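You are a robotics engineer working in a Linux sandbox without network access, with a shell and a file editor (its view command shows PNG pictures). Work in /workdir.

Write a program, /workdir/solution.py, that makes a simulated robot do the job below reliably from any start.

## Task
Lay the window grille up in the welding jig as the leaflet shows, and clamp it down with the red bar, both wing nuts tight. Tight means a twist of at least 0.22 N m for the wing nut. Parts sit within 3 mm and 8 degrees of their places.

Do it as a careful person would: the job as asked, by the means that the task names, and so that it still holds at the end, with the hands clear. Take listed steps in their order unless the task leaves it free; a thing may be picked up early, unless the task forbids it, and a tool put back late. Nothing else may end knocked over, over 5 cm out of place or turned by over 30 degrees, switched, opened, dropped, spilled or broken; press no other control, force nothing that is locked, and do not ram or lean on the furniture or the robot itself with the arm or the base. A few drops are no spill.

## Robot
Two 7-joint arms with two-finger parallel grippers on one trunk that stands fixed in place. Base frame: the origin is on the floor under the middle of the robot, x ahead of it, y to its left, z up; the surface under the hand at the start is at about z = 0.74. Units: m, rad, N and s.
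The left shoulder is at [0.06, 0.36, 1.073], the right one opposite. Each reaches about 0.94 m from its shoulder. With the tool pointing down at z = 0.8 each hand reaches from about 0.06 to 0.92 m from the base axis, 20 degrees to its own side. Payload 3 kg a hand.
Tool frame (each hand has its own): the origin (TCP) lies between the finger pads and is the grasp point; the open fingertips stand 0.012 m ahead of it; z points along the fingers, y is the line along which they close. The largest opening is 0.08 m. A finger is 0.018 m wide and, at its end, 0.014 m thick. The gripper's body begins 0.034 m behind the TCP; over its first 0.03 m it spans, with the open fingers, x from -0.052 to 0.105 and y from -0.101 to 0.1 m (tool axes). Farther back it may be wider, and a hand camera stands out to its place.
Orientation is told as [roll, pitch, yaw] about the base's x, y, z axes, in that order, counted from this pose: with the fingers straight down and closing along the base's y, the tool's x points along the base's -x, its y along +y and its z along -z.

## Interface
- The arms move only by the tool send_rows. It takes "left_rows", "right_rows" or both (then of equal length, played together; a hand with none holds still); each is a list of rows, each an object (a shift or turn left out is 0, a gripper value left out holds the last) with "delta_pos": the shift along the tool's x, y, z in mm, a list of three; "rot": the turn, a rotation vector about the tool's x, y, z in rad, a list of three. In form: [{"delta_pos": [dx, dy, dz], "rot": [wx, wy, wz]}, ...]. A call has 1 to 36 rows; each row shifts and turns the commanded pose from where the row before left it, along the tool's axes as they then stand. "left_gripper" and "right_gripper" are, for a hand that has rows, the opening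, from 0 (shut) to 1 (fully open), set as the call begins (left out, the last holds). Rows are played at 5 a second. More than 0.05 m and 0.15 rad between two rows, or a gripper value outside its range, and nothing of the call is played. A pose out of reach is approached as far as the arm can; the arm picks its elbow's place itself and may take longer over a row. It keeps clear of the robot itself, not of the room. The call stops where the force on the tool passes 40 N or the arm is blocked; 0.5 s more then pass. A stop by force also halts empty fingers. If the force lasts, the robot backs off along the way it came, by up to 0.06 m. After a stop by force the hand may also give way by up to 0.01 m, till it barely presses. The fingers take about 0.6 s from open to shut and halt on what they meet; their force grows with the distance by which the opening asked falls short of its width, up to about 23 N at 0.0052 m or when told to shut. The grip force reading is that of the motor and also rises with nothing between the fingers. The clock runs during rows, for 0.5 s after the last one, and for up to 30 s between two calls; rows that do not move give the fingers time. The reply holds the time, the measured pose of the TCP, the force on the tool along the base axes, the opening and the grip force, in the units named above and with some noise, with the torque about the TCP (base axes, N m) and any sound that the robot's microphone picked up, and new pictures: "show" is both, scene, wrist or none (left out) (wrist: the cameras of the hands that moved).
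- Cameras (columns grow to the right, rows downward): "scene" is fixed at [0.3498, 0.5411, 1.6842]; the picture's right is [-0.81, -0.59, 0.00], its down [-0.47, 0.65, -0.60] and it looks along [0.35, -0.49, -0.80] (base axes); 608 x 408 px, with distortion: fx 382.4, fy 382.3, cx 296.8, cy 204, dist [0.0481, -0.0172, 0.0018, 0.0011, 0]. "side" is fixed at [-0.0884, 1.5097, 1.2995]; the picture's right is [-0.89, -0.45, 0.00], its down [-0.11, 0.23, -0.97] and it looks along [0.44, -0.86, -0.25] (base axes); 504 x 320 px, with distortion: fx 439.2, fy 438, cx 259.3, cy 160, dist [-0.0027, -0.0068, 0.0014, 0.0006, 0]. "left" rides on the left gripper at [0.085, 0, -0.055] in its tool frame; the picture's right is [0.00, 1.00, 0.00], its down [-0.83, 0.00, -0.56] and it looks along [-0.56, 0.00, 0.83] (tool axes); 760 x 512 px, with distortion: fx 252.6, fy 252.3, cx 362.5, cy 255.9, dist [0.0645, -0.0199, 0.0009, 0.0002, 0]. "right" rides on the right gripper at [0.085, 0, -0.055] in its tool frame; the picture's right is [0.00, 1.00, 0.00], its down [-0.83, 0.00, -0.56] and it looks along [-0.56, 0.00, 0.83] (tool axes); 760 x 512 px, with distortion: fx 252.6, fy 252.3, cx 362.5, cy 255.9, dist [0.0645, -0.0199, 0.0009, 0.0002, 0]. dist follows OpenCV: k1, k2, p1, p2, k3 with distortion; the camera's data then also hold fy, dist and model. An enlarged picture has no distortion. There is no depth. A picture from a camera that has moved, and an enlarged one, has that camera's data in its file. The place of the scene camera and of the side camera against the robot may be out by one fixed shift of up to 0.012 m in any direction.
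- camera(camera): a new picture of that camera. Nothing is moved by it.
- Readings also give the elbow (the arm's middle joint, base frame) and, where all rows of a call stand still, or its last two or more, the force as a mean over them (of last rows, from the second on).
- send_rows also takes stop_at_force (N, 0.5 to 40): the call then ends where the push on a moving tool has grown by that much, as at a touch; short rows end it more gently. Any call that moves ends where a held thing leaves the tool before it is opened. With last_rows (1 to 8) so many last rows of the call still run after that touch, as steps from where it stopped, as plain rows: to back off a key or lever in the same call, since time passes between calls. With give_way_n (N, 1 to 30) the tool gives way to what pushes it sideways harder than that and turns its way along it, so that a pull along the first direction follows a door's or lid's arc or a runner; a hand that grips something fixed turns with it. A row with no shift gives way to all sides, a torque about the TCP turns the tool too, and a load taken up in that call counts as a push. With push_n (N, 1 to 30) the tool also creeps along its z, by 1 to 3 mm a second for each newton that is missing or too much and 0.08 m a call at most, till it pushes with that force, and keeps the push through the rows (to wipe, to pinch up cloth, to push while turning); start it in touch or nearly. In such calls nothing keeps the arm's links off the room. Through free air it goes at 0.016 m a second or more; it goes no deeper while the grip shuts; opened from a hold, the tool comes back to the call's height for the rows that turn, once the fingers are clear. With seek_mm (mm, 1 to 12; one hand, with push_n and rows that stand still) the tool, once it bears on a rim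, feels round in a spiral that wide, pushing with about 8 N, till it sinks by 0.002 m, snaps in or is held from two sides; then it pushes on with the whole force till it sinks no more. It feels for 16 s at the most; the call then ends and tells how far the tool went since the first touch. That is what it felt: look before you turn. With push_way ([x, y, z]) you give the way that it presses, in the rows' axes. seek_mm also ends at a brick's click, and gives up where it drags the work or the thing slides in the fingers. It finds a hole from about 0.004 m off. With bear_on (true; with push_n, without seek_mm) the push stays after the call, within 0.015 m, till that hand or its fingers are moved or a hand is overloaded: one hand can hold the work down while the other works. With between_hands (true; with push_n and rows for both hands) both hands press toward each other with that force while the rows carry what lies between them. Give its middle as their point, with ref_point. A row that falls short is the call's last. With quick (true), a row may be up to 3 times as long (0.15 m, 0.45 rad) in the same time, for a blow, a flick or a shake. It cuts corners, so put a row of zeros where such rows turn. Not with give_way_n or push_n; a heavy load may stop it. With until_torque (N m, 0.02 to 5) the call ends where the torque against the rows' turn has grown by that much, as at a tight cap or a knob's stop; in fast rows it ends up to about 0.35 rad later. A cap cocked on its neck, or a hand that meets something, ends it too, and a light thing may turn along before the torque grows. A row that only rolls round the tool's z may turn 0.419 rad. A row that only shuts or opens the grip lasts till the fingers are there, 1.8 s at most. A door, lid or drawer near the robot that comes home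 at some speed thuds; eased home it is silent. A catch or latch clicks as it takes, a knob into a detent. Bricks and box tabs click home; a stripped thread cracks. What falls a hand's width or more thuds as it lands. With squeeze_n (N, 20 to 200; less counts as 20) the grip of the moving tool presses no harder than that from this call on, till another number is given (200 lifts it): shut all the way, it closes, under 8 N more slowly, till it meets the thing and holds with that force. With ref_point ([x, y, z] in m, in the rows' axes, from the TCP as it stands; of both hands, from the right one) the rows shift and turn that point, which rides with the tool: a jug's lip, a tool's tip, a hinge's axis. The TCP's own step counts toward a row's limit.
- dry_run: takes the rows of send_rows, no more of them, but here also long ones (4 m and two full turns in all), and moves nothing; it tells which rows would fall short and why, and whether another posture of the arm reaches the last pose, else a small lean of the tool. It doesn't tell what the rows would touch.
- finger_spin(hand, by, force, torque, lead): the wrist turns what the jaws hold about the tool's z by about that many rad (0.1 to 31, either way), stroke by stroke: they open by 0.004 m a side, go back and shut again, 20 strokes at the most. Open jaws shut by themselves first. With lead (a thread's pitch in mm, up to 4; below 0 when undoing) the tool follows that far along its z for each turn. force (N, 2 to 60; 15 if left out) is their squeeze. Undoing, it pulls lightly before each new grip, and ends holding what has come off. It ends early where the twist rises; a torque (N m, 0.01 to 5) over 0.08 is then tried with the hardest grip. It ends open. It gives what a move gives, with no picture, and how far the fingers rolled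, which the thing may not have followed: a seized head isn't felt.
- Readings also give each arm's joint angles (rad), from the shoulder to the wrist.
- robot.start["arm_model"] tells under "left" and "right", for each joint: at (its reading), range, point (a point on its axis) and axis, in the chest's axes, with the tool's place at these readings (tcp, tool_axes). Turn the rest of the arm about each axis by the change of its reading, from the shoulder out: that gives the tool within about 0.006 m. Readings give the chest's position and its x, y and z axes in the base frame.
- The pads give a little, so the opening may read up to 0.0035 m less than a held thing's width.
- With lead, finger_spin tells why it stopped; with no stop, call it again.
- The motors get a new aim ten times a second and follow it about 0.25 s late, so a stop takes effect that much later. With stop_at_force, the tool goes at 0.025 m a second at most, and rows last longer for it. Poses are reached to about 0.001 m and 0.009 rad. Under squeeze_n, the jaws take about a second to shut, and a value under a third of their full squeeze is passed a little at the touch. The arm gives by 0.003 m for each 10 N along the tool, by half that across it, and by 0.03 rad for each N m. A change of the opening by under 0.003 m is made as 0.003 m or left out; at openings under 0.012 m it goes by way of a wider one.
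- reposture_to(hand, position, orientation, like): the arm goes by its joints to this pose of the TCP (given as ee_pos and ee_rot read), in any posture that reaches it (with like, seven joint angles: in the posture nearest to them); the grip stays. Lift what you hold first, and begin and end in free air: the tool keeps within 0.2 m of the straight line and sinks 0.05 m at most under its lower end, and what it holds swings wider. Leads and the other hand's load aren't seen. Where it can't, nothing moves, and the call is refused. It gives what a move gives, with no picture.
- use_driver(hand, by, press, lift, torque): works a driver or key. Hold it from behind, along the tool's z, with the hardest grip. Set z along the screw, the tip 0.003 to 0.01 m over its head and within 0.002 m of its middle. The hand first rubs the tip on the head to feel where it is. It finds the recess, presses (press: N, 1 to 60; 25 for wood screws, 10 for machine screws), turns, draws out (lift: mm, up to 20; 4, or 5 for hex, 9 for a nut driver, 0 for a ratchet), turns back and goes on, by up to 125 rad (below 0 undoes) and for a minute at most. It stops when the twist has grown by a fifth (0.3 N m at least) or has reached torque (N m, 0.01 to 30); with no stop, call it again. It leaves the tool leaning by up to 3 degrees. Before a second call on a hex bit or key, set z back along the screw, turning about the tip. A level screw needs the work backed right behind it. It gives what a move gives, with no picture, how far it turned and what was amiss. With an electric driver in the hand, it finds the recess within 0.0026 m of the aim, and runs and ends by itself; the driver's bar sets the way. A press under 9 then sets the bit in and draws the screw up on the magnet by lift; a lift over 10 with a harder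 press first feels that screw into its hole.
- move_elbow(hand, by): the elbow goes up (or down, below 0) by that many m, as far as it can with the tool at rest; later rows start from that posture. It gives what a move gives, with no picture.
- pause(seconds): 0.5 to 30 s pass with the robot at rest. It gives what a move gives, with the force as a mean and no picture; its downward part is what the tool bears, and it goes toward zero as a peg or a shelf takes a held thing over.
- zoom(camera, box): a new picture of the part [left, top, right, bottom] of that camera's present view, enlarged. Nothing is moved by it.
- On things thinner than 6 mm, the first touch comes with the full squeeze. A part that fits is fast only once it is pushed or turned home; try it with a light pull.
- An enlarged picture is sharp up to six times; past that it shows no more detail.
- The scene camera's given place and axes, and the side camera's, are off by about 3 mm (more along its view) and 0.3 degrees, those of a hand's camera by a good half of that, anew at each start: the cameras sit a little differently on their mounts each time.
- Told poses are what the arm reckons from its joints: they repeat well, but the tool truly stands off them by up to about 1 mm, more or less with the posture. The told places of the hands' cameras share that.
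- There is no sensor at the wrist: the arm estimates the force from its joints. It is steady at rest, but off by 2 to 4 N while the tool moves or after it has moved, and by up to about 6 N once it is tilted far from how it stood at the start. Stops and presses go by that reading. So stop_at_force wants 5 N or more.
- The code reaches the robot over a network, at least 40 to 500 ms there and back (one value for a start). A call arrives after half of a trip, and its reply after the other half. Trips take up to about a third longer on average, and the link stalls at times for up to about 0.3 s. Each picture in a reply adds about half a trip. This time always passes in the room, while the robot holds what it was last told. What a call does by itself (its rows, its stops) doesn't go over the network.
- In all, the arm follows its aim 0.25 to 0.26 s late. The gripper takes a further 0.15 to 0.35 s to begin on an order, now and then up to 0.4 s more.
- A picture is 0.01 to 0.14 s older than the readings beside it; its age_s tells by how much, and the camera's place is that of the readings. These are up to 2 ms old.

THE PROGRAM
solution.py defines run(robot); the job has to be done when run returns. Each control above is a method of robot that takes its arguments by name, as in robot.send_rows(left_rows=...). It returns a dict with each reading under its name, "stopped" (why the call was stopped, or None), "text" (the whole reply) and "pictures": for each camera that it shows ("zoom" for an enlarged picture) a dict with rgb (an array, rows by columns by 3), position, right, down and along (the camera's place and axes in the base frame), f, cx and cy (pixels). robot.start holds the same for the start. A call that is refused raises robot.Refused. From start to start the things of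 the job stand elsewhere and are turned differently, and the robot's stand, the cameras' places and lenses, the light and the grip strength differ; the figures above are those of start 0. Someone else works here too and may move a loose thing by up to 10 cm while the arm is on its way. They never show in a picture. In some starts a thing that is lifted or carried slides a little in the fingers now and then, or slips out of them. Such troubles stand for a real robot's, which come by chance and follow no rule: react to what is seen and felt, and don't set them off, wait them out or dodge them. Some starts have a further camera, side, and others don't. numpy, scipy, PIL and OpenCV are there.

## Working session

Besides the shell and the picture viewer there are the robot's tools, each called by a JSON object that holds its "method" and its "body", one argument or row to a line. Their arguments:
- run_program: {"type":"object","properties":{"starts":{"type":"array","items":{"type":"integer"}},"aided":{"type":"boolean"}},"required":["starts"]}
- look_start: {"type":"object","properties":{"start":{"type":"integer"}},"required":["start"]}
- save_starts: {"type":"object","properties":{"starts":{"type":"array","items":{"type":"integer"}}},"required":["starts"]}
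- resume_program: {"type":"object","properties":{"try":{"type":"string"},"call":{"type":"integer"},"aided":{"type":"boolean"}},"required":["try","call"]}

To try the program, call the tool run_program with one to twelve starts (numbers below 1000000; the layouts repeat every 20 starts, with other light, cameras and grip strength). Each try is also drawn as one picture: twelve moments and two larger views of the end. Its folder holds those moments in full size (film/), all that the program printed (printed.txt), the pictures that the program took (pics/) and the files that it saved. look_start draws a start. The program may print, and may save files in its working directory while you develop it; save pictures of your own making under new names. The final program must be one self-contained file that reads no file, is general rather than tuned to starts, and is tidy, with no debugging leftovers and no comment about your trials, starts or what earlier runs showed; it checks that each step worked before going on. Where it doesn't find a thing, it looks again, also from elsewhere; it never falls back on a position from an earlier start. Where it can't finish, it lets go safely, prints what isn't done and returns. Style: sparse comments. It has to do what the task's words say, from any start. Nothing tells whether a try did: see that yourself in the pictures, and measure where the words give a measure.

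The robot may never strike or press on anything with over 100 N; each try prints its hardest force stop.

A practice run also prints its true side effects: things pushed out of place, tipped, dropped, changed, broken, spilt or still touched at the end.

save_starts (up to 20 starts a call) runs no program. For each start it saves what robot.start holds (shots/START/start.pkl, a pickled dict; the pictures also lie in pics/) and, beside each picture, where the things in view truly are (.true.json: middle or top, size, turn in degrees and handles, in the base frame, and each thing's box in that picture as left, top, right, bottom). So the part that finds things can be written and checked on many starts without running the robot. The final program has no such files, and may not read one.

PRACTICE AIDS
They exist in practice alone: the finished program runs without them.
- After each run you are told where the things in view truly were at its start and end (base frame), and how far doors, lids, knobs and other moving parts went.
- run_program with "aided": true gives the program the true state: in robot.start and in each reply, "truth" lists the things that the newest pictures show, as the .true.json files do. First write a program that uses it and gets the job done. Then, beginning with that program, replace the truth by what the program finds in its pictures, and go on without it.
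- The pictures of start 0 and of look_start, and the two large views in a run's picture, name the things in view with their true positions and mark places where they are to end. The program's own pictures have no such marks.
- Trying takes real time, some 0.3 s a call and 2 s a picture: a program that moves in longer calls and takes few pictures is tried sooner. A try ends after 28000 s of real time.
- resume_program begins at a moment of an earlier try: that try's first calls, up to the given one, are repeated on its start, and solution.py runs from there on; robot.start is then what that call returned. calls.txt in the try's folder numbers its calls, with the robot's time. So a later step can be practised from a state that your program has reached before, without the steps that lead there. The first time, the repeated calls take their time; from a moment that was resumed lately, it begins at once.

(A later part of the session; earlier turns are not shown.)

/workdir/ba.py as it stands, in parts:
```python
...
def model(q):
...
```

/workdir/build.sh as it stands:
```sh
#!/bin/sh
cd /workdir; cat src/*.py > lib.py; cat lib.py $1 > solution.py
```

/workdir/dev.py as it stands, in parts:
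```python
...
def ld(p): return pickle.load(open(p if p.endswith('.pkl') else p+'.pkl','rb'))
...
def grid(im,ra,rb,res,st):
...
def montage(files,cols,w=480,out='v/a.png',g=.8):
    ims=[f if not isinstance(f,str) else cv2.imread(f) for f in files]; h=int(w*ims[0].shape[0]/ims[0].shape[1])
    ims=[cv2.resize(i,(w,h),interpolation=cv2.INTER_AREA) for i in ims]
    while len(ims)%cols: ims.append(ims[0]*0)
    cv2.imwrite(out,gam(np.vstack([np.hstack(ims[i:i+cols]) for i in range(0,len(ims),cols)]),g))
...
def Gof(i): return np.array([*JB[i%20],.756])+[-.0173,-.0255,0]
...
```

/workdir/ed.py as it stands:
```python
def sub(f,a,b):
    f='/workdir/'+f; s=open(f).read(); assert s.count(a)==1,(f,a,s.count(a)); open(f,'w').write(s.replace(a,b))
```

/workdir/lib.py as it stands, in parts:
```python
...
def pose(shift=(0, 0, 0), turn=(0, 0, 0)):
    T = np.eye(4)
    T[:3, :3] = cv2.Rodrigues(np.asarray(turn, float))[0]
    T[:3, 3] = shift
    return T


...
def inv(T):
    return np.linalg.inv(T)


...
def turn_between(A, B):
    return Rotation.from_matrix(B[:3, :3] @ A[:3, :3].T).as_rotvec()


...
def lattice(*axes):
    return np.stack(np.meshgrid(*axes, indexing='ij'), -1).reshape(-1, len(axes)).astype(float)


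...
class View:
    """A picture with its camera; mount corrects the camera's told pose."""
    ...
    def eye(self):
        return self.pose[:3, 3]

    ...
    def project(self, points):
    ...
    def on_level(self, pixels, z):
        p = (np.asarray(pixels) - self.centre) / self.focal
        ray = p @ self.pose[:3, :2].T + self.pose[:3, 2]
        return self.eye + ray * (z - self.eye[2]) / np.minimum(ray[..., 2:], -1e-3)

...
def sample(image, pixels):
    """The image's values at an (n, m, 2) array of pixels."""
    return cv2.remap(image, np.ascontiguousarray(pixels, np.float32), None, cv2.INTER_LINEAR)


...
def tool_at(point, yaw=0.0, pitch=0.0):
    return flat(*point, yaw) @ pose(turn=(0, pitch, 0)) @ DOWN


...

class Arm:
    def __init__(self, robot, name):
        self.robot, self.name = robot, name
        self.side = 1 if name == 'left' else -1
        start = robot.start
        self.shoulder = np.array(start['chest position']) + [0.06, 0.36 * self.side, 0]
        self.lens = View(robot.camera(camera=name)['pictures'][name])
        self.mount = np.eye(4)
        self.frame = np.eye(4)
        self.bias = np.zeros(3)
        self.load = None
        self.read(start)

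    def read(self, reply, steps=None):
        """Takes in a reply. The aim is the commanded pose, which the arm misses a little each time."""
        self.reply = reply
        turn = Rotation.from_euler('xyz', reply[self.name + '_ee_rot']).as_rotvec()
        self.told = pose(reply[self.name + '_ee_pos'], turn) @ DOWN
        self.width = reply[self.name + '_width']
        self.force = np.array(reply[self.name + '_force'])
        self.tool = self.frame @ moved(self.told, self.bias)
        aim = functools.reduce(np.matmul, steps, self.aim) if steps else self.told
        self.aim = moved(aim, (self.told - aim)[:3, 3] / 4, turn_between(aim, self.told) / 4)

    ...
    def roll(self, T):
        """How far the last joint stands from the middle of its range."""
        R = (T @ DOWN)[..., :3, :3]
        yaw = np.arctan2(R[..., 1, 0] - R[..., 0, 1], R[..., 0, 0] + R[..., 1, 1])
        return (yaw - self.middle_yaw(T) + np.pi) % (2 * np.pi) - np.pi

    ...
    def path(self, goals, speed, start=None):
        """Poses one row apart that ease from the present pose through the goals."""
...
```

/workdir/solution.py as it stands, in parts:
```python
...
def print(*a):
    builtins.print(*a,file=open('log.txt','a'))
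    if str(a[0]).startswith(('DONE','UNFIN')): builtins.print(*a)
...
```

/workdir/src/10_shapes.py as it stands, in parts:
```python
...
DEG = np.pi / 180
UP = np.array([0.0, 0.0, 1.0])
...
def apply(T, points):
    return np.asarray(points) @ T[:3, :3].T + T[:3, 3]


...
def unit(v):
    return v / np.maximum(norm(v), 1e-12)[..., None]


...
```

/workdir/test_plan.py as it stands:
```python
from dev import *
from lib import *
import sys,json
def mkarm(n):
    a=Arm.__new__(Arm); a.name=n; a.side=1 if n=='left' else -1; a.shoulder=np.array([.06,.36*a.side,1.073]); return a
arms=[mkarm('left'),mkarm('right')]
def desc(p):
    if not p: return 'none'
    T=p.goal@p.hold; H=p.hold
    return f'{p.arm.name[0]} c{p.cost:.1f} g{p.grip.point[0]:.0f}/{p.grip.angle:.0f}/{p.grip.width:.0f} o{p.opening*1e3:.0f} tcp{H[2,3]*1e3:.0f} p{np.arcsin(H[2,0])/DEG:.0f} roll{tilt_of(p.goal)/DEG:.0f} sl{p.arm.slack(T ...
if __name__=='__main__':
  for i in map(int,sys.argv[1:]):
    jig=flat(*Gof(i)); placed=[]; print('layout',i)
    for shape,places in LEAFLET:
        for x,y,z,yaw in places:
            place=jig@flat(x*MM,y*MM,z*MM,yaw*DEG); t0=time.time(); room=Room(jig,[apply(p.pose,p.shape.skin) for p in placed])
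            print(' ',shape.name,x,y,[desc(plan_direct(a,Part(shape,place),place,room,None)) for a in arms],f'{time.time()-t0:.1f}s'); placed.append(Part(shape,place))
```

View /workdir/runs/021_start0/film.png

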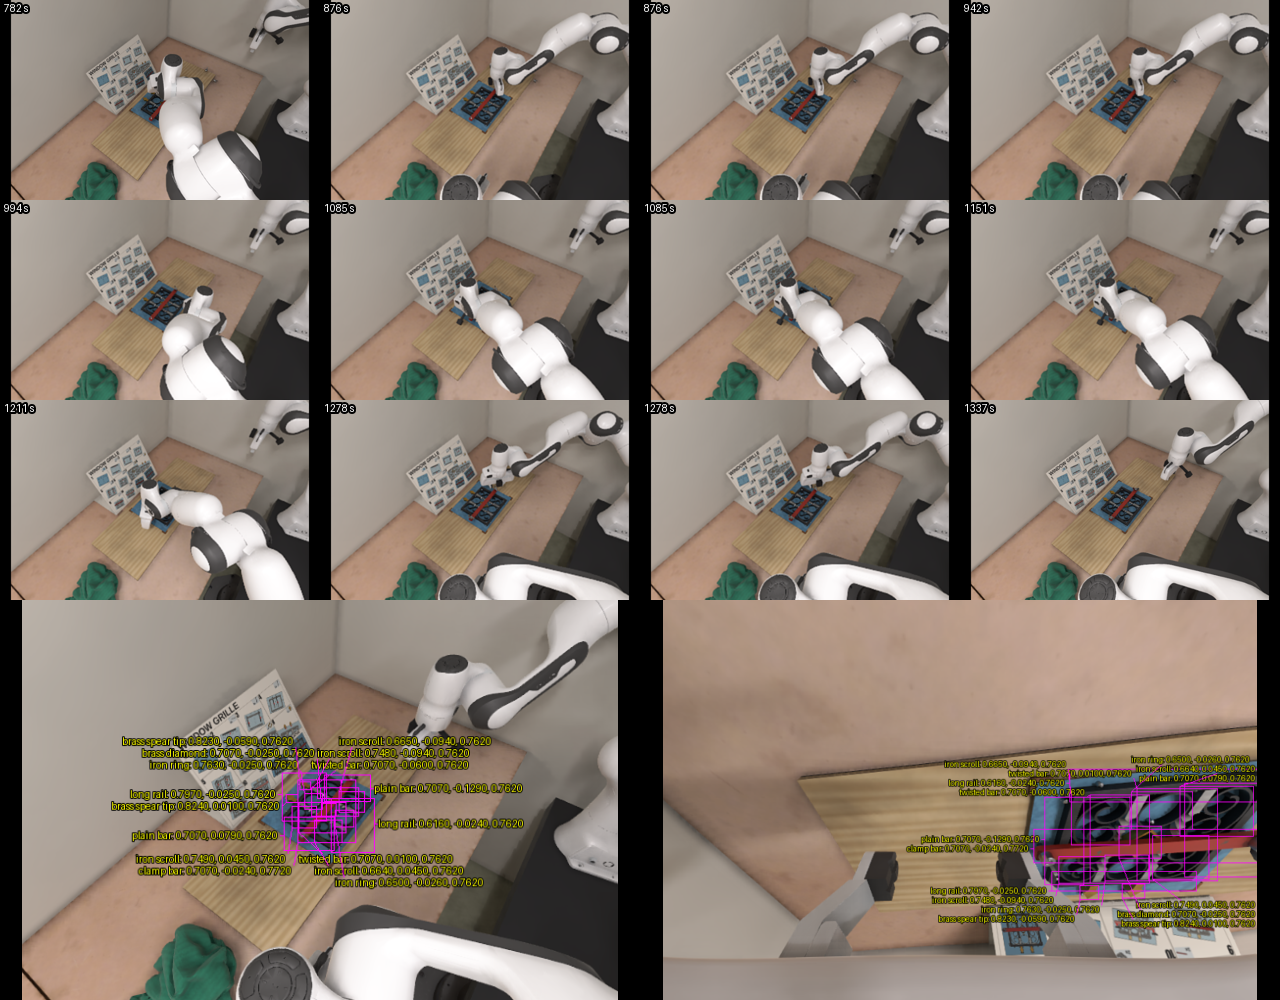

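```bash
cd /workdir; export OMP_NUM_THREADS=1 OPENBLAS_NUM_THREADS=1; python -c "
from dev import *
from lib import *
d=ld('shots/0/start'); v=View(d['pictures']['scene'])
print(v.on_level(np.array([(320,77),(425,127),(3,340)]),.74))
ims=[ld(f'shots/{i}/start')['pictures']['scene']['rgb'][:,:,::-1].copy() for i in range(20)]
montage(ims,5,300)
for i in range(20):
    d=ld(f'shots/{i}/start'); print(i,d['left_elbow'],d['right_elbow'],d['chest position'],d['left_ee_pos'],d['right_ee_pos'])
"
cat > x_t.py <<'EOF'
def run(robot):
    def show(r):
        for a in ('left','right'): print(a,r[a+'_elbow'],r[a+'_joint angles'],r[a+'_ee_pos'],r[a+'_ee_rot'],r[a+'_force'])
    show(robot.start); print(robot.start['text'][:500])
    r=robot.move_elbow(hand='right',by=0.3); print(r['text'][:300]); show(r)
    r=robot.move_elbow(hand='left',by=0.3); print(r['text'][:300]); show(r)
EOF
cp x_t.py solution.py
```

```text
[[ 1.06524192 -0.61412072  0.74      ]
 [ 0.58897819 -0.5865819   0.74      ]
 [ 1.09931574  0.7228832   0.74      ]]
0 [0.047, 0.3541, 1.399] [0.116, -0.365, 1.3951] [-0.0001, 0.0, 1.0731] [0.4051, 0.0649, 1.067] [0.5674, -0.4057, 1.0429]
1 [0.095, 0.3469, 1.3971] [0.0529, -0.354, 1.3989] [0.0001, 0.0003, 1.073] [0.5123, 0.2519, 0.9937] [0.5134, -0.2754, 1.0926]
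2 [0.1772, 0.341, 1.377] [0.1799, -0.3439, 1.376] [-0.0002, -0.0002, 1.0732] [0.6153, 0.2548, 1.0081] [0.6414, -0.2681, 1.0677]
3 [0.1431, 0.3269, 1.387] [0.0431, -0.354, 1.3989] [0.0001, -0.0001, 1.0729] [0.5682, 0.1558, 1.0512] [0.4934, -0.2952, 1.0503]
4 [0.1919, 0.3381, 1.371] [0.1221, -0.3382, 1.3931] [0.0001, -0.0001, 1.073] [0.6521, 0.2483, 1.0664] [0.5582, -0.191, 1.0596]
5 [0.1508, 0.327, 1.3849] [0.0999, -0.3471, 1.397] [-0.0001, -0.0002, 1.0729] [0.5526, 0.1711, 0.9853] [0.5576, -0.2442, 1.0954]
6 [0.1079, 0.337, 1.3951] [0.0801, -0.3593, 1.3988] [0.0002, -0.0001, 1.0733] [0.5406, 0.1532, 1.0942] [0.5421, -0.3451, 1.0742]
7 [0.2009, 0.3259, 1.366] [0.096, -0.3529, 1.3982] [-0.0001, 0.0, 1.0732] [0.6256, 0.2034, 0.9884] [0.5487, -0.2931, 1.0552]
8 [0.1282, 0.3408, 1.3918] [0.125, -0.3459, 1.393] [0.0, -0.0, 1.073] [0.5732, 0.2225, 1.0616] [0.5754, -0.26, 1.057]
9 [0.191, 0.329, 1.3701] [0.093, -0.3582, 1.398] [-0.0001, 0.0, 1.0731] [0.6435, 0.203, 1.0691] [0.5377, -0.3391, 1.029]
10 [0.1448, 0.3229, 1.386] [0.1449, -0.357, 1.388] [0.0002, -0.0, 1.073] [0.5751, 0.1299, 1.0946] [0.5862, -0.3437, 1.0115]
11 [0.1398, 0.3331, 1.3891] [0.0309, -0.3549, 1.3981] [0.0003, -0.0001, 1.0731] [0.5462, 0.197, 0.9864] [0.455, -0.3091, 0.9914]
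12 [0.215, 0.3219, 1.3582] [0.1229, -0.358, 1.3928] [0.0002, -0.0, 1.0729] [0.6468, 0.1971, 0.9982] [0.5658, -0.3422, 1.0186]
13 [0.1108, 0.3399, 1.3949] [0.03, -0.351, 1.3981] [0.0001, 0.0001, 1.0728] [0.5495, 0.1956, 1.0676] [0.4759, -0.2542, 1.0554]
14 [0.1749, 0.3449, 1.3782] [0.1692, -0.3459, 1.381] [0.0001, 0.0, 1.0731] [0.6259, 0.2771, 1.0323] [0.6172, -0.2856, 1.0272]
15 [0.1339, 0.3181, 1.388] [0.0048, -0.3609, 1.3949] [0.0001, 0.0001, 1.0729] [0.5119, 0.1007, 0.9978] [0.4556, -0.2532, 1.0711]
16 [0.133, 0.336, 1.3908] [0.1378, -0.351, 1.3899] [0.0, -0.0002, 1.0729] [0.5772, 0.1948, 1.0798] [0.5784, -0.2998, 1.0156]
17 [0.1208, 0.3269, 1.3919] [0.1338, -0.3629, 1.391] [0.0001, -0.0001, 1.0729] [0.5007, 0.1343, 0.9853] [0.5763, -0.3811, 1.016]
18 [0.1471, 0.334, 1.3869] [0.05, -0.347, 1.3991] [-0.0001, 0.0, 1.0731] [0.5641, 0.2081, 0.9963] [0.4918, -0.2216, 1.0652]
19 [0.169, 0.3341, 1.3801] [0.059, -0.3491, 1.399] [-0.0002, 0.0001, 1.0729] [0.5932, 0.2223, 0.9953] [0.4966, -0.2382, 1.0448]
```

View /workdir/v/a.png

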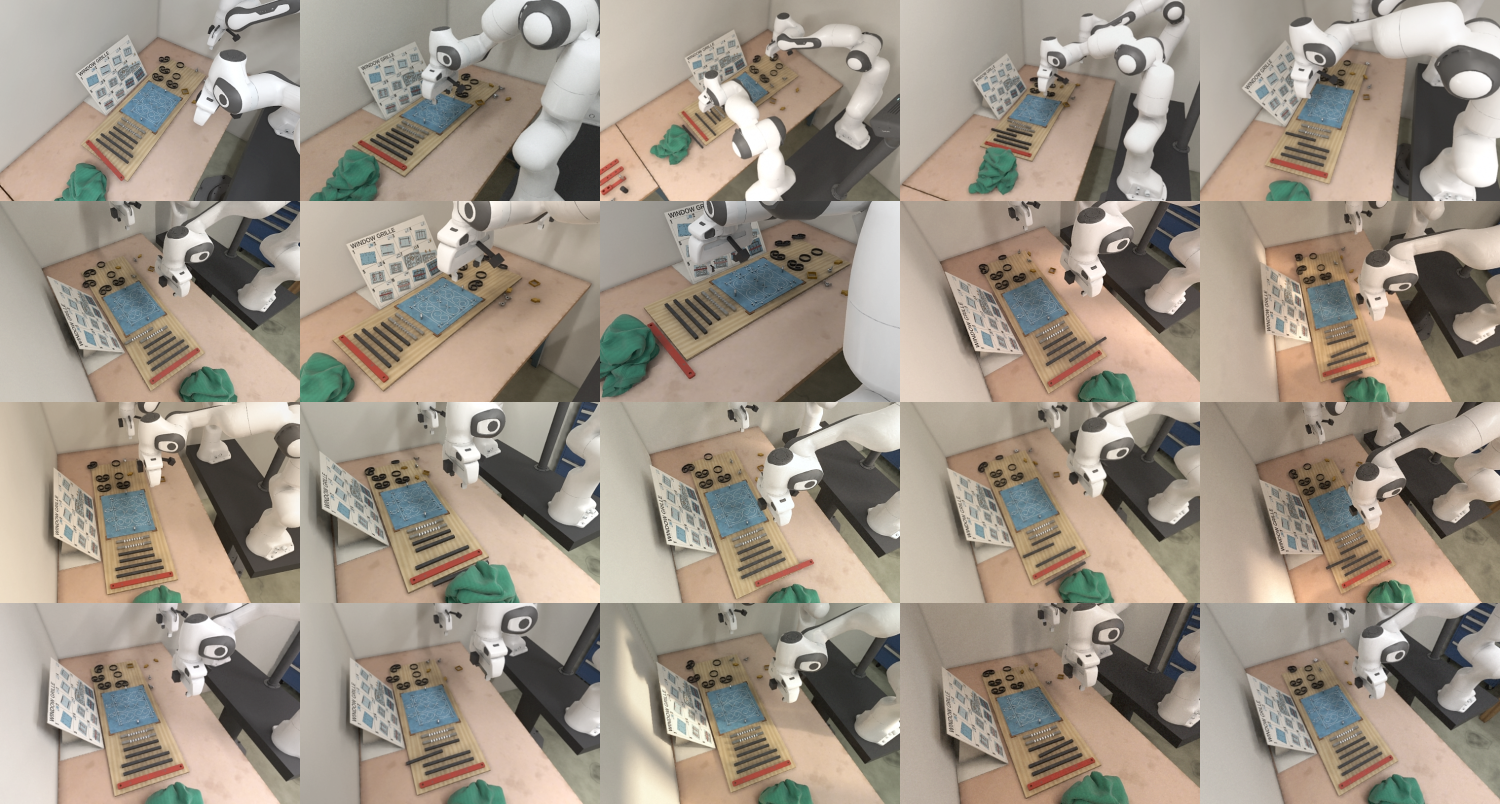

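{"method": "resume_program", "body": {
  "try": "021_start0",
  "call": 480
}}

```text
start 0: the program ran to its end; ended at 1340 s after 2 calls; force stops 0; side effects: none; picture: runs/022_start0/film.png
truly, at the start (base frame, m): long rail middle [0.725, 0.301, 0.756], turned -90.0 degrees; long rail middle [0.725, 0.337, 0.756], turned -90.0 degrees; plain bar middle [0.725, 0.229, 0.756], turned -90.0 degrees; plain bar middle [0.725, 0.265, 0.756], turned -90.0 degrees; twisted bar middle [0.725, 0.157, 0.756], turned -90.0 degrees; twisted bar middle [0.725, 0.193, 0.756], turned -90.0 degrees; iron scroll middle [0.823, -0.235, 0.756], turned -90.0 degrees; iron scroll middle [0.823, -0.321, 0.756], turned -90.0 degrees; iron scroll middle [0.883, -0.419, 0.756], turned -45.0 degrees; iron scroll middle [0.709, -0.235, 0.756], turned -90.0 degrees; iron ring middle [0.723, -0.321, 0.756], turned -90.0 degrees; iron ring middle [0.758, -0.434, 0.756], turned -13.0 degrees; brass diamond middle [0.609, -0.235, 0.756], turned -90.0 degrees; brass spear tip middle [0.431, -0.252, 0.746], turned -68.0 degrees; brass spear tip middle [0.524, -0.202, 0.746], turned -38.0 degrees; clamp bar middle [0.727, 0.392, 0.754], turned 83.0 degrees
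truly, at the end (base frame, m): long rail middle [0.797, -0.025, 0.762], turned 180.0 degrees; long rail middle [0.616, -0.024, 0.762], turned 180.0 degrees; plain bar middle [0.707, 0.079, 0.762], turned -90.0 degrees; plain bar middle [0.707, -0.129, 0.762], turned 90.0 degrees; twisted bar middle [0.707, 0.01, 0.762], turned -90.0 degrees; twisted bar middle [0.707, -0.06, 0.762], turned -90.0 degrees; iron scroll middle [0.749, 0.045, 0.762], turned -90.0 degrees; iron scroll middle [0.748, -0.094, 0.762], turned 90.0 degrees; iron scroll middle [0.664, 0.045, 0.762], turned -90.0 degrees; iron scroll middle [0.665, -0.094, 0.762], turned 90.0 degrees; iron ring middle [0.65, -0.026, 0.762], turned -63.0 degrees; iron ring middle [0.763, -0.025, 0.762], turned 10.0 degrees; brass diamond middle [0.707, -0.025, 0.762], turned -89.0 degrees; brass spear tip middle [0.824, 0.01, 0.762], turned -90.0 degrees; brass spear tip middle [0.823, -0.059, 0.762], turned -91.0 degrees; clamp bar middle [0.707, -0.024, 0.772], turned 0.0 degrees
left [0.0059, 0.3559, 1.395] [-0.257, -0.419, -0.113, 2.625, -0.059, 0.932, -0.337] [0.4262, 0.5031, 1.0255] [0.002, 0.0, -0.011] [0.8, 0.3, -0.5]
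right [0.2101, -0.5311, 1.3069] [1.927, -0.688, -1.759, 2.334, -0.93, 0.888, 0.916] [0.5542, -0.2756, 0.9031] [0.006, -0.016, -0.115] [-0.2, -0.3, -2.1]
time: 1336.7
left_ee_pos: [0.4262, 0.5031, 1.0255]
left_ee_rot: [0.002, 0.0, -0.011]
left_force: [0.8, 0.3, -0.5]
left_torque: [-0.01, 0.08, -0.09]
left_width: 0.054
left_grasp_force: 0.0
left_joint angles: [-0.257, -0.419, -0.113, 2.625, -0.059, 0.932, -0.337]
left_elbow: [0.0059, 0.3559, 1.395]
right_ee_pos: [0.5542, -0.2756, 0.9031]
right_ee_rot: [0.006, -0.016, -0.115]
right_force: [-0.2, -0.3, -2.1]
right_torque: [0.27, 0.29, 0.01]
right_width: 0.0535
right_grasp_force: 0.1
right_joint angl
time: 1338.6
left_ee_pos: [0.4261, 0.5032, 1.0255]
left_ee_rot: [0.002, 0.0, -0.011]
left_force: [1.5, 1.3, -0.6]
left_torque: [-0.15, -0.04, -0.04]
left_width: 0.054
left_grasp_force: 0.2
left_joint angles: [-0.257, -0.419, -0.113, 2.625, -0.059, 0.932, -0.337]
left_elbow: [0.0059, 0.3559, 1.395]
r
left [0.0059, 0.3559, 1.395] [-0.257, -0.419, -0.113, 2.625, -0.059, 0.932, -0.337] [0.4261, 0.5032, 1.0255] [0.002, 0.0, -0.011] [1.5, 1.3, -0.6]
right [0.1881, -0.3869, 1.3721] [2.442, -0.199, -2.288, 2.396, -0.26, 0.611, 0.468] [0.5542, -0.2753, 0.9029] [0.006, -0.016, -0.113] [-1.2, 0.0, -0.4]
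time: 1339.6
left_ee_pos: [0.4262, 0.5028, 1.0257]
left_ee_rot: [0.002, 0.0, -0.011]
left_force: [1.4, 1.3, -0.7]
left_torque: [-0.14, 0.04, -0.01]
left_width: 0.054
left_grasp_force: 0.1
left_joint angles: [-0.257, -0.419, -0.113, 2.625, -0.059, 0.934, -0.337]
left_elbow: [0.0062, 0.3552, 1.395]
le
left [0.0062, 0.3552, 1.395] [-0.257, -0.419, -0.113, 2.625, -0.059, 0.934, -0.337] [0.4262, 0.5028, 1.0257] [0.002, 0.0, -0.011] [1.4, 1.3, -0.7]
right [0.189, -0.387, 1.3718] [2.44, -0.201, -2.288, 2.396, -0.262, 0.611, 0.469] [0.5544, -0.2758, 0.9027] [0.006, -0.016, -0.113] [-2.1, 0.4, -0.7]
```

```bash
cd /workdir; export OMP_NUM_THREADS=1 OPENBLAS_NUM_THREADS=1; python -c "
from dev import *
from lib import *
ims=[]
for i in (0,1,2,4,5,6,9,11,14,15,16,19):
    v=View(ld(f'shots/{i}/start')['pictures']['scene']); G=Gof(i)
    ra,rb,res=(-.5,.5),(-.8,-.3),.0022
    P=lattice(np.arange(*rb,res),np.arange(*ra,res))[:,::-1].reshape(len(np.arange(*rb,res)),-1,2)
    P=np.dstack([P,np.full(P.shape[:2],-.016)])+G
    im=sample(v.rgb,v.project(P)).astype(np.uint8)[:,:,::-1].copy(); im=grid(im,ra,rb,res,.1); cv2.putText(im,str(i),(400,40),0,.8,(0,0,255),2); ims.append(im)
montage(ims,3,455,g=1.2)
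"
```

```text
(no output)
```

View /workdir/v/a.png

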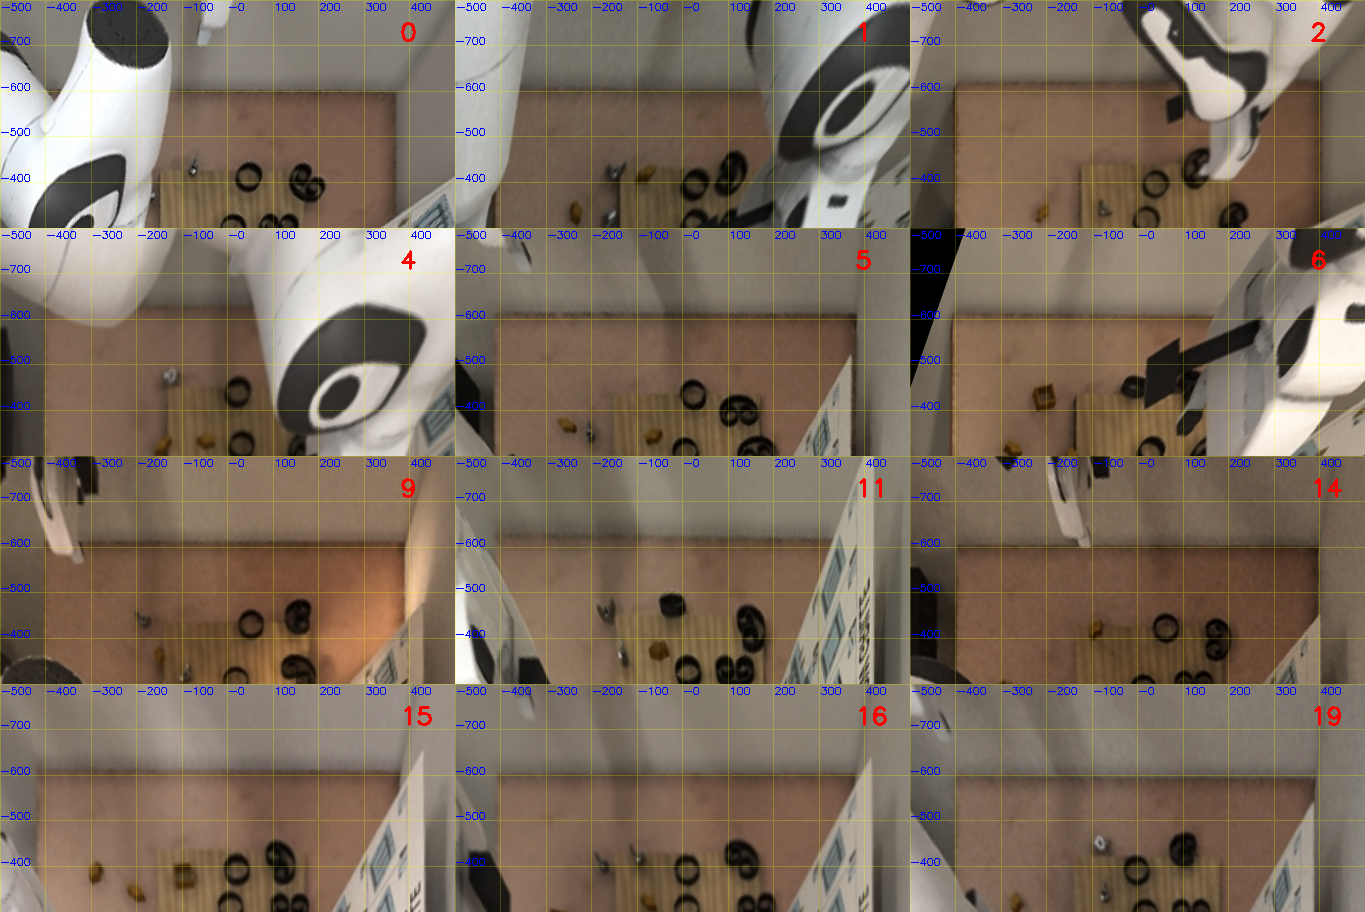

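```bash
cd /workdir; export OMP_NUM_THREADS=1 OPENBLAS_NUM_THREADS=1
cat > x_t.py <<'EOF'
def run(robot):
    a=Arm(robot,'right'); L=[]
    def show(t):
        r=a.reply; e=np.array(r['right_elbow']); w=apply(a.tool,[0,0,-.207]); n=unit(np.cross(UP,w-a.shoulder))
        L.append(f"{t} off{(e-a.shoulder)@n*1e3:.0f} y{e[1]:.3f} {np.round(r['right_joint angles'],2).tolist()} t{r['time']}")
    def go(x,y,yaw,p=0): a.go(tool_at((x,y,.87),yaw*DEG,p*DEG)); show((x,y,yaw,p))
    def up(): a.read(robot.move_elbow(hand='right',by=.3)); show('up')
    go(.6,-.36,0); go(.6,-.36,90); go(.6,-.36,180); go(.6,-.36,0); go(.6,-.36,-90)
    go(.68,0,0); go(.68,0,180);go(.5,-.36,180); up(); go(.68,0,-60); go(.8,-.36,180,20); up(); go(.8,-.36,90,20); up(); go(.8,-.36,90,-20); up(); go(.42,-.4,0); up()
    a.read(robot.reposture_to(hand='right',position=a.reply['right_ee_pos'],orientation=a.reply['right_ee_rot'],like=robot.start['right_joint angles'])); show('rep')
    print('\n'.join(L),file=open('log.txt','w'))
EOF
sh build.sh x_t.py
```

```text
(no output)
```

{"method": "run_program", "body": {
  "starts": [35],
  "aided": true
}}

```text
start 35: the program ran to its end; ended at 70 s after 20 calls; force stops 0; side effects: none; picture: runs/023_start35/film.png
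truly, at the start (base frame, m): long rail middle [0.725, 0.251, 0.756], turned -90.0 degrees; long rail middle [0.725, 0.287, 0.756], turned -90.0 degrees; plain bar middle [0.725, 0.179, 0.756], turned -90.0 degrees; plain bar middle [0.725, 0.215, 0.756], turned -90.0 degrees; twisted bar middle [0.725, 0.107, 0.756], turned -90.0 degrees; twisted bar middle [0.725, 0.143, 0.756], turned -90.0 degrees; iron scroll middle [0.823, -0.285, 0.756], turned -90.0 degrees; iron scroll middle [0.851, -0.367, 0.756], turned -88.0 degrees; iron scroll middle [0.834, -0.469, 0.756], turned 157.0 degrees; iron scroll middle [0.719, -0.273, 0.756], turned 87.0 degrees; iron ring middle [0.723, -0.371, 0.756], turned -90.0 degrees; iron ring middle [0.737, -0.452, 0.756], turned 129.0 degrees; brass diamond middle [0.622, -0.438, 0.756], turned -51.0 degrees; brass spear tip middle [0.426, -0.456, 0.746], turned 33.0 degrees; brass spear tip middle [0.518, -0.412, 0.746], turned -62.0 degrees; clamp bar middle [0.725, 0.327, 0.754], turned -90.0 degrees
truly, at the end (base frame, m): long rail middle [0.725, 0.251, 0.756], turned -90.0 degrees; long rail middle [0.725, 0.287, 0.756], turned -90.0 degrees; plain bar middle [0.725, 0.179, 0.756], turned -90.0 degrees; plain bar middle [0.725, 0.215, 0.756], turned -90.0 degrees; twisted bar middle [0.725, 0.107, 0.756], turned -90.0 degrees; twisted bar middle [0.725, 0.143, 0.756], turned -90.0 degrees; iron scroll middle [0.823, -0.285, 0.756], turned -90.0 degrees; iron scroll middle [0.851, -0.367, 0.756], turned -88.0 degrees; iron scroll middle [0.834, -0.469, 0.756], turned 157.0 degrees; iron scroll middle [0.719, -0.273, 0.756], turned 87.0 degrees; iron ring middle [0.723, -0.371, 0.756], turned -90.0 degrees; iron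 ring middle [0.737, -0.452, 0.756], turned 129.0 degrees; brass diamond middle [0.622, -0.438, 0.756], turned -51.0 degrees; brass spear tip middle [0.426, -0.456, 0.746], turned 33.0 degrees; brass spear tip middle [0.518, -0.412, 0.746], turned -62.0 degrees; clamp bar middle [0.725, 0.327, 0.754], turned -90.0 degrees
```

```bash
cd /workdir; cat runs/023_start35/log.txt
```

```text
(0.6, -0.36, 0, 0) off-1 y-0.361 [-0.02, 0.3, 0.01, 2.26, -0.01, 0.59, 0.0] t3.0
(0.6, -0.36, 90, 0) off-24 y-0.384 [-0.26, 0.3, 0.25, 2.26, -0.13, 0.59, -1.48] t6.8
(0.6, -0.36, 180, 0) off-51 y-0.411 [-0.52, 0.34, 0.5, 2.25, -0.28, 0.61, -2.95] t10.6
(0.6, -0.36, 0, 0) off-1 y-0.361 [-0.01, 0.3, 0.01, 2.26, -0.0, 0.59, 0.0] t16.6
(0.6, -0.36, -90, 0) off21 y-0.339 [0.23, 0.3, -0.22, 2.26, 0.12, 0.58, 1.48] t20.4
(0.68, 0, 0, 0) off-20 y-0.239 [0.41, 0.75, 0.15, 1.48, -0.13, 0.91, 0.6] t24.2
(0.68, 0, 180, 0) off-92 y-0.302 [0.02, 0.88, 0.66, 1.46, -0.6, 1.01, -2.31] t30.3
(0.5, -0.36, 180, 0) off-38 y-0.398 [-1.01, 0.13, 0.97, 2.6, -0.23, 0.48, -2.97] t33.9
up off-38 y-0.398 [-1.01, 0.13, 0.97, 2.6, -0.23, 0.48, -2.97] t35.0
(0.68, 0, -60, 0) off-17 y-0.235 [0.43, 0.75, 0.12, 1.48, -0.1, 0.92, 1.62] t42.4
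(0.8, -0.36, 180, 20) off-119 y-0.478 [-0.61, 0.87, 0.71, 1.64, -0.92, 0.59, -2.61] t50.4
up off-6 y-0.365 [-0.03, 0.7, 0.04, 1.7, -0.05, 0.4, -3.11] t52.4
(0.8, -0.36, 90, 20) off58 y-0.274 [0.43, 0.92, -0.51, 1.33, 0.06, 0.99, -1.51] t56.9
up off56 y-0.276 [0.42, 0.92, -0.49, 1.33, 0.04, 0.99, -1.5] t58.3
(0.8, -0.36, 90, -20) off23 y-0.365 [0.02, 0.86, -0.12, 1.31, 0.51, 1.06, -1.9] t61.1
up off22 y-0.365 [0.02, 0.86, -0.12, 1.31, 0.51, 1.06, -1.9] t62.2
(0.42, -0.4, 0, 0) off-22 y-0.387 [0.36, -0.13, -0.51, 2.84, -0.14, 0.42, -0.01] t66.4
up off-22 y-0.387 [0.36, -0.13, -0.51, 2.84, -0.14, 0.42, -0.01] t67.5
rep off20 y-0.345 [-0.54, -0.13, 0.47, 2.84, 0.16, 0.42, -0.23] t70.2
```

```bash
cd /workdir; export OMP_NUM_THREADS=1 OPENBLAS_NUM_THREADS=1
cat > t7.py <<'EOF'
from dev import *
from lib import *
np.set_printoptions(precision=2,suppress=True,linewidth=200)
d=ld('shots/15/start'); m=d['arm_model']['right']; print(str(m)[:1500])
EOF
python t7.py
```

```text
{'at': [0.16127, -0.42254, 0.09599, 2.50594, 0.04468, 1.05453, 0.22759], 'range': [[-2.86234, 2.86234], [-1.72788, 1.72788], [-2.86234, 2.86234], [0.10472, 3.03687], [-2.86234, 2.86234], [-0.57596, 3.12414], [-3.64774, 2.07694]], 'point': [[0.06, -0.36, 0.0], [0.06, -0.36, 0.0], [-0.0679, -0.3808, 0.2882], [0.0048, -0.361, 0.3219], [0.3692, -0.2731, 0.2049], [0.3692, -0.2731, 0.2049], [0.4552, -0.2532, 0.0981]], 'axis': [[0.0, 0.0, 1.0], [-0.1606, 0.987, 0.0], [-0.4048, -0.0659, 0.9121], [-0.2462, 0.9684, -0.0393], [0.8486, 0.1958, -0.4915], [-0.2251, 0.9743, -0.0005], [0.0024, 0.0001, -1.0]], 'slides': [False, False, False, False, False, False, False], 'tcp': [0.4555, -0.2532, -0.0019], 'tool_axes': [[-1.0, 0.0005, -0.0024], [0.0005, 1.0, 0.0001], [0.0024, 0.0001, -1.0]]}
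```

```bash
cd /workdir; export OMP_NUM_THREADS=1 OPENBLAS_NUM_THREADS=1
cat > e1.py <<'EOF'
from ed import sub
sub('src/30_arm.py','''class Arm:
    def __init__(self, robot, name):''','''class Linkage:
    """An arm's joints, to foresee where its elbow goes."""

    def __init__(self, model, chest):
        self.zero, self.axes = np.array(model['at']), unit(np.array(model['axis']))
        self.points, self.limits = np.add(model['point'], chest), np.array(model['range'])
        self.tool = pose(np.add(model['tcp'], chest), Rotation.from_matrix(model['tool_axes']).inv().as_rotvec())

    def at(self, angles):
        """The tool's pose, and the joints' places and axes."""
        T, points, axes = np.eye(4), [], []
        for point, axis, angle in zip(self.points, self.axes, angles - self.zero):
            points.append(apply(T, point))
            axes.append(T[:3, :3] @ axis)
            T = T @ pose(point, axis * angle) @ pose(-point)
        return T @ self.tool, np.array(points), np.array(axes)

    def follow(self, angles, path):
        """The angles and the joints' places along a path of the tool, with the joints moving as little as they can."""
        states = []
        for goal in path:
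            for _ in range(3):
                tool, points, axes = self.at(angles)
                J = np.c_[np.cross(axes, tool[:3, 3] - points), axes].T
                error = np.r_[goal[:3, 3] - tool[:3, 3], turn_between(tool, goal)]
                angles = angles + np.clip(J.T @ np.linalg.solve(J @ J.T + 1e-4 * np.eye(6), error), -0.3, 0.3)
            states.append((angles, points))
        return map(np.array, zip(*states))


class Arm:
    def __init__(self, robot, name):''')
sub('src/30_arm.py','''        self.lens = View(''','''        self.linkage = Linkage(start['arm_model'][name], start['chest position'])
        self.lens = View(''')
sub('src/30_arm.py','''        self.force = np.array(reply[self.name + '_force'])
''','''        self.force = np.array(reply[self.name + '_force'])
        self.angles = np.array(reply[self.name + '_joint angles'])
''')
EOF
python e1.py; sh build.sh
cat > t7.py <<'EOF'
from dev import *
from lib import *
from test_plan import mkarm
np.set_printoptions(precision=2,suppress=True,linewidth=200)
d=ld('shots/15/start'); m=d['arm_model']['right']; L=Linkage(m,d['chest position']); a=mkarm('right')
prev=None
for l in open('runs/023_start35/log.txt'):
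    q=np.array(eval(l[l.index('['):l.index(']')+1]))
    if l[0]=='(':
        x,y,yaw,p=eval(l[:l.index(')')+1]); T=tool_at((x,y,.87),yaw*DEG,p*DEG)
        if prev is not None:
            t0=time.time(); Q,P=L.follow(pq,a.path([T],.2,prev)); print(l[:l.index('[')],P[-1,3,1].round(3),Q[-1]-q,round(time.time()-t0,2),round(a.roll(T)/DEG))
        prev=T
    pq=q
print(ld('shots/15/start')['arm_model']['left']['range'])
EOF
python t7.py
```

```text
(0.6, -0.36, 90, 0) off-24 y-0.384  -0.384 [ 0.  0.  0. -0. -0.  0.  0.] 0.01 45
(0.6, -0.36, 180, 0) off-51 y-0.411  -0.41 [ 0.01 -0.   -0.    0.   -0.   -0.    0.  ] 0.01 135
(0.6, -0.36, 0, 0) off-1 y-0.361  -0.361 [-0.   -0.01  0.    0.   -0.01 -0.    0.  ] 0.02 -45
(0.6, -0.36, -90, 0) off21 y-0.339  -0.338 [ 0.    0.   -0.01 -0.    0.    0.01  0.01] 0.01 -135
(0.68, 0, 0, 0) off-20 y-0.239  -0.24 [-0.01  0.    0.    0.   -0.    0.   -0.  ] 0.01 -75
(0.68, 0, 180, 0) off-92 y-0.302  -0.304 [-0.01  0.01  0.03 -0.   -0.02  0.01  0.01] 0.02 105
(0.5, -0.36, 180, 0) off-38 y-0.398  -0.396 [ 0.02 -0.   -0.02 -0.    0.    0.   -0.01] 0.01 135
(0.68, 0, -60, 0) off-17 y-0.235  -0.237 [-0.01  0.    0.01  0.   -0.01 -0.01  0.02] 0.02 -135
(0.8, -0.36, 180, 20) off-119 y-0.478  -0.478 [-0.    0.   -0.   -0.    0.   -0.01  0.  ] 0.02 135
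(0.8, -0.36, 90, 20) off58 y-0.274  -0.276 [-0.01 -0.    0.02 -0.01 -0.01  0.01  0.01] 0.01 45
(0.8, -0.36, 90, -20) off23 y-0.365  -0.364 [ 0.    0.   -0.02 -0.01  0.01  0.01 -0.01] 0.0 45
(0.42, -0.4, 0, 0) off-22 y-0.387  -0.39 [ 0.05 -0.   -0.05  0.   -0.04 -0.    0.02] 0.01 -39
[[-2.86234, 2.86234], [-1.72788, 1.72788], [-2.86234, 2.86234], [0.10472, 3.03687], [-2.86234, 2.86234], [-0.57596, 3.12414], [-3.64774, 2.07694]]
```

```bash
cd /workdir; export OMP_NUM_THREADS=1 OPENBLAS_NUM_THREADS=1
cat > x_t.py <<'EOF'
def run(robot):
    a=Arm(robot,'right'); L=[]
    def rep(s):
        d=a.told[:3,3]-a.shoulder; seed=np.array([np.arctan2(d[1],d[0])+s,.5,-s,1.9,0,.7,-.785-a.roll(a.told)])
        Q,P=a.linkage.follow(seed,[a.told]*4); mid=a.linkage.at((Q[-1]+a.angles)/2)[0]; t=a.reply['time']
        try: a.read(robot.reposture_to(hand='right',position=a.reply['right_ee_pos'],orientation=a.reply['right_ee_rot'],like=Q[-1].tolist()))
        except robot.Refused as e: L.append(str(e))
        L.append(f"{s} {np.round(Q[-1],2).tolist()} got {np.round(a.angles-Q[-1],2).tolist()} y{P[-1,3,1]:.3f} {a.reply['right_elbow'][1]} mid{np.round((mid-a.told)[:3,3]*1e3)} {a.reply['time']-t:.1f}s {a.reply['stopped']}")
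    def go(x,y,yaw,p=0): a.go(tool_at((x,y,.87),yaw*DEG,p*DEG))
    go(.6,-.36,0); rep(.5); rep(0); rep(.25)
    go(.68,0,90); rep(.6); rep(0); go(.78,-.36,170,-10); rep(.4); rep(0); go(.45,-.4,0); rep(0); rep(.4)
    L.append(a.reply['text'][-300:])
    print('\n'.join(L),file=open('log.txt','w'))
EOF
sh build.sh x_t.py
```

```text
(no output)
```

{"method": "run_program", "body": {
  "starts": [35],
  "aided": true
}}

```text
start 35: the program ran to its end; ended at 31 s after 14 calls; force stops 0; side effects: none; picture: runs/024_start35/film.png
truly, at the start (base frame, m): long rail middle [0.725, 0.251, 0.756], turned -90.0 degrees; long rail middle [0.725, 0.287, 0.756], turned -90.0 degrees; plain bar middle [0.725, 0.179, 0.756], turned -90.0 degrees; plain bar middle [0.725, 0.215, 0.756], turned -90.0 degrees; twisted bar middle [0.725, 0.107, 0.756], turned -90.0 degrees; twisted bar middle [0.725, 0.143, 0.756], turned -90.0 degrees; iron scroll middle [0.823, -0.285, 0.756], turned -90.0 degrees; iron scroll middle [0.851, -0.367, 0.756], turned -88.0 degrees; iron scroll middle [0.834, -0.469, 0.756], turned 157.0 degrees; iron scroll middle [0.719, -0.273, 0.756], turned 87.0 degrees; iron ring middle [0.723, -0.371, 0.756], turned -90.0 degrees; iron ring middle [0.737, -0.452, 0.756], turned 129.0 degrees; brass diamond middle [0.622, -0.438, 0.756], turned -51.0 degrees; brass spear tip middle [0.426, -0.456, 0.746], turned 33.0 degrees; brass spear tip middle [0.518, -0.412, 0.746], turned -62.0 degrees; clamp bar middle [0.725, 0.327, 0.754], turned -90.0 degrees
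truly, at the end (base frame, m): long rail middle [0.725, 0.251, 0.756], turned -90.0 degrees; long rail middle [0.725, 0.287, 0.756], turned -90.0 degrees; plain bar middle [0.725, 0.179, 0.756], turned -90.0 degrees; plain bar middle [0.725, 0.215, 0.756], turned -90.0 degrees; twisted bar middle [0.725, 0.107, 0.756], turned -90.0 degrees; twisted bar middle [0.725, 0.143, 0.756], turned -90.0 degrees; iron scroll middle [0.823, -0.285, 0.756], turned -90.0 degrees; iron scroll middle [0.851, -0.367, 0.756], turned -88.0 degrees; iron scroll middle [0.834, -0.469, 0.756], turned 157.0 degrees; iron scroll middle [0.719, -0.273, 0.756], turned 87.0 degrees; iron ring middle [0.723, -0.371, 0.756], turned -90.0 degrees; iron ring middle [0.737, -0.452, 0.756], turned 129.0 degrees; brass diamond middle [0.622, -0.438, 0.756], turned -51.0 degrees; brass spear tip middle [0.426, -0.456, 0.746], turned 33.0 degrees; brass spear tip middle [0.518, -0.412, 0.746], turned -62.0 degrees; clamp bar middle [0.725, 0.327, 0.754], turned -90.0 degrees
```

```bash
cd /workdir; cat runs/024_start35/log.txt
```

```text
0.5 [0.41, 0.32, -0.4, 2.25, 0.22, 0.6, -0.15] got [-0.01, -0.0, 0.02, 0.0, -0.01, -0.01, 0.01] y-0.321 -0.3218 mid[-1. -1. -4.] 1.6s None
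0 [0.0, 0.29, -0.0, 2.26, -0.0, 0.58, 0.0] got [0.01, 0.0, -0.01, -0.0, 0.0, 0.0, -0.0] y-0.360 -0.3591 mid[-1.  0. -3.] 1.7s None
0.25 [0.21, 0.3, -0.21, 2.26, 0.11, 0.59, -0.08] got [-0.05, -0.0, 0.05, -0.0, -0.03, 0.0, 0.02] y-0.341 -0.345 mid[-0.  0. -0.] 1.3s None
0.6 [0.81, 0.79, -0.36, 1.48, 0.31, 0.93, -1.2] got [-0.04, -0.01, 0.04, -0.0, -0.04, -0.0, 0.02] y-0.179 -0.1841 mid[ -4.  -4. -14.] 1.8s None
0 [0.53, 0.75, -0.0, 1.49, -0.0, 0.9, -1.04] got [-0.0, 0.0, 0.0, -0.0, -0.0, -0.0, 0.0] y-0.221 -0.221 mid[-1. -2. -5.] 1.6s None
0.4 [0.15, 0.89, -0.24, 1.22, 0.22, 1.23, -3.08] got [-0.03, -0.01, 0.05, 0.0, -0.04, -0.01, 0.02] y-0.334 -0.3402 mid[-4.  0. -9.] 1.6s None
0 [-0.01, 0.87, 0.01, 1.23, 0.02, 1.21, -2.99] got [-0.01, 0.0, 0.02, -0.0, -0.02, -0.0, 0.01] y-0.363 -0.3659 mid[-1. -0. -2.] 1.4s None
0 [-0.11, -0.04, 0.0, 2.75, 0.01, 0.43, -0.11] got [0.12, 0.0, -0.12, -0.0, -0.01, 0.0, 0.01] y-0.367 -0.3689 mid[ 0. -0.  1.] 1.8s None
0.4 [0.43, -0.05, -0.54, 2.75, -0.05, 0.43, -0.07] got [-0.13, 0.0, 0.14, -0.0, 0.02, 0.0, -0.01] y-0.376 -0.3728 mid[ 0. -0.  0.] 1.6s None
4, 0.0]
right_torque: [-0.18, 0.15, -0.07]
right_width: 0.08
right_grasp_force: 0.1
right_joint angles: [0.295, -0.044, -0.407, 2.752, -0.033, 0.433, -0.082]
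right_elbow: [0.1289, -0.3728, 1.3921]
chest position: [0.0002, 0.0002, 1.073]
chest axes: [[1.0, 0.0, 0.0], [0.0, 1.0, 0.0], [0.0, 0.0, 1.0]]
```

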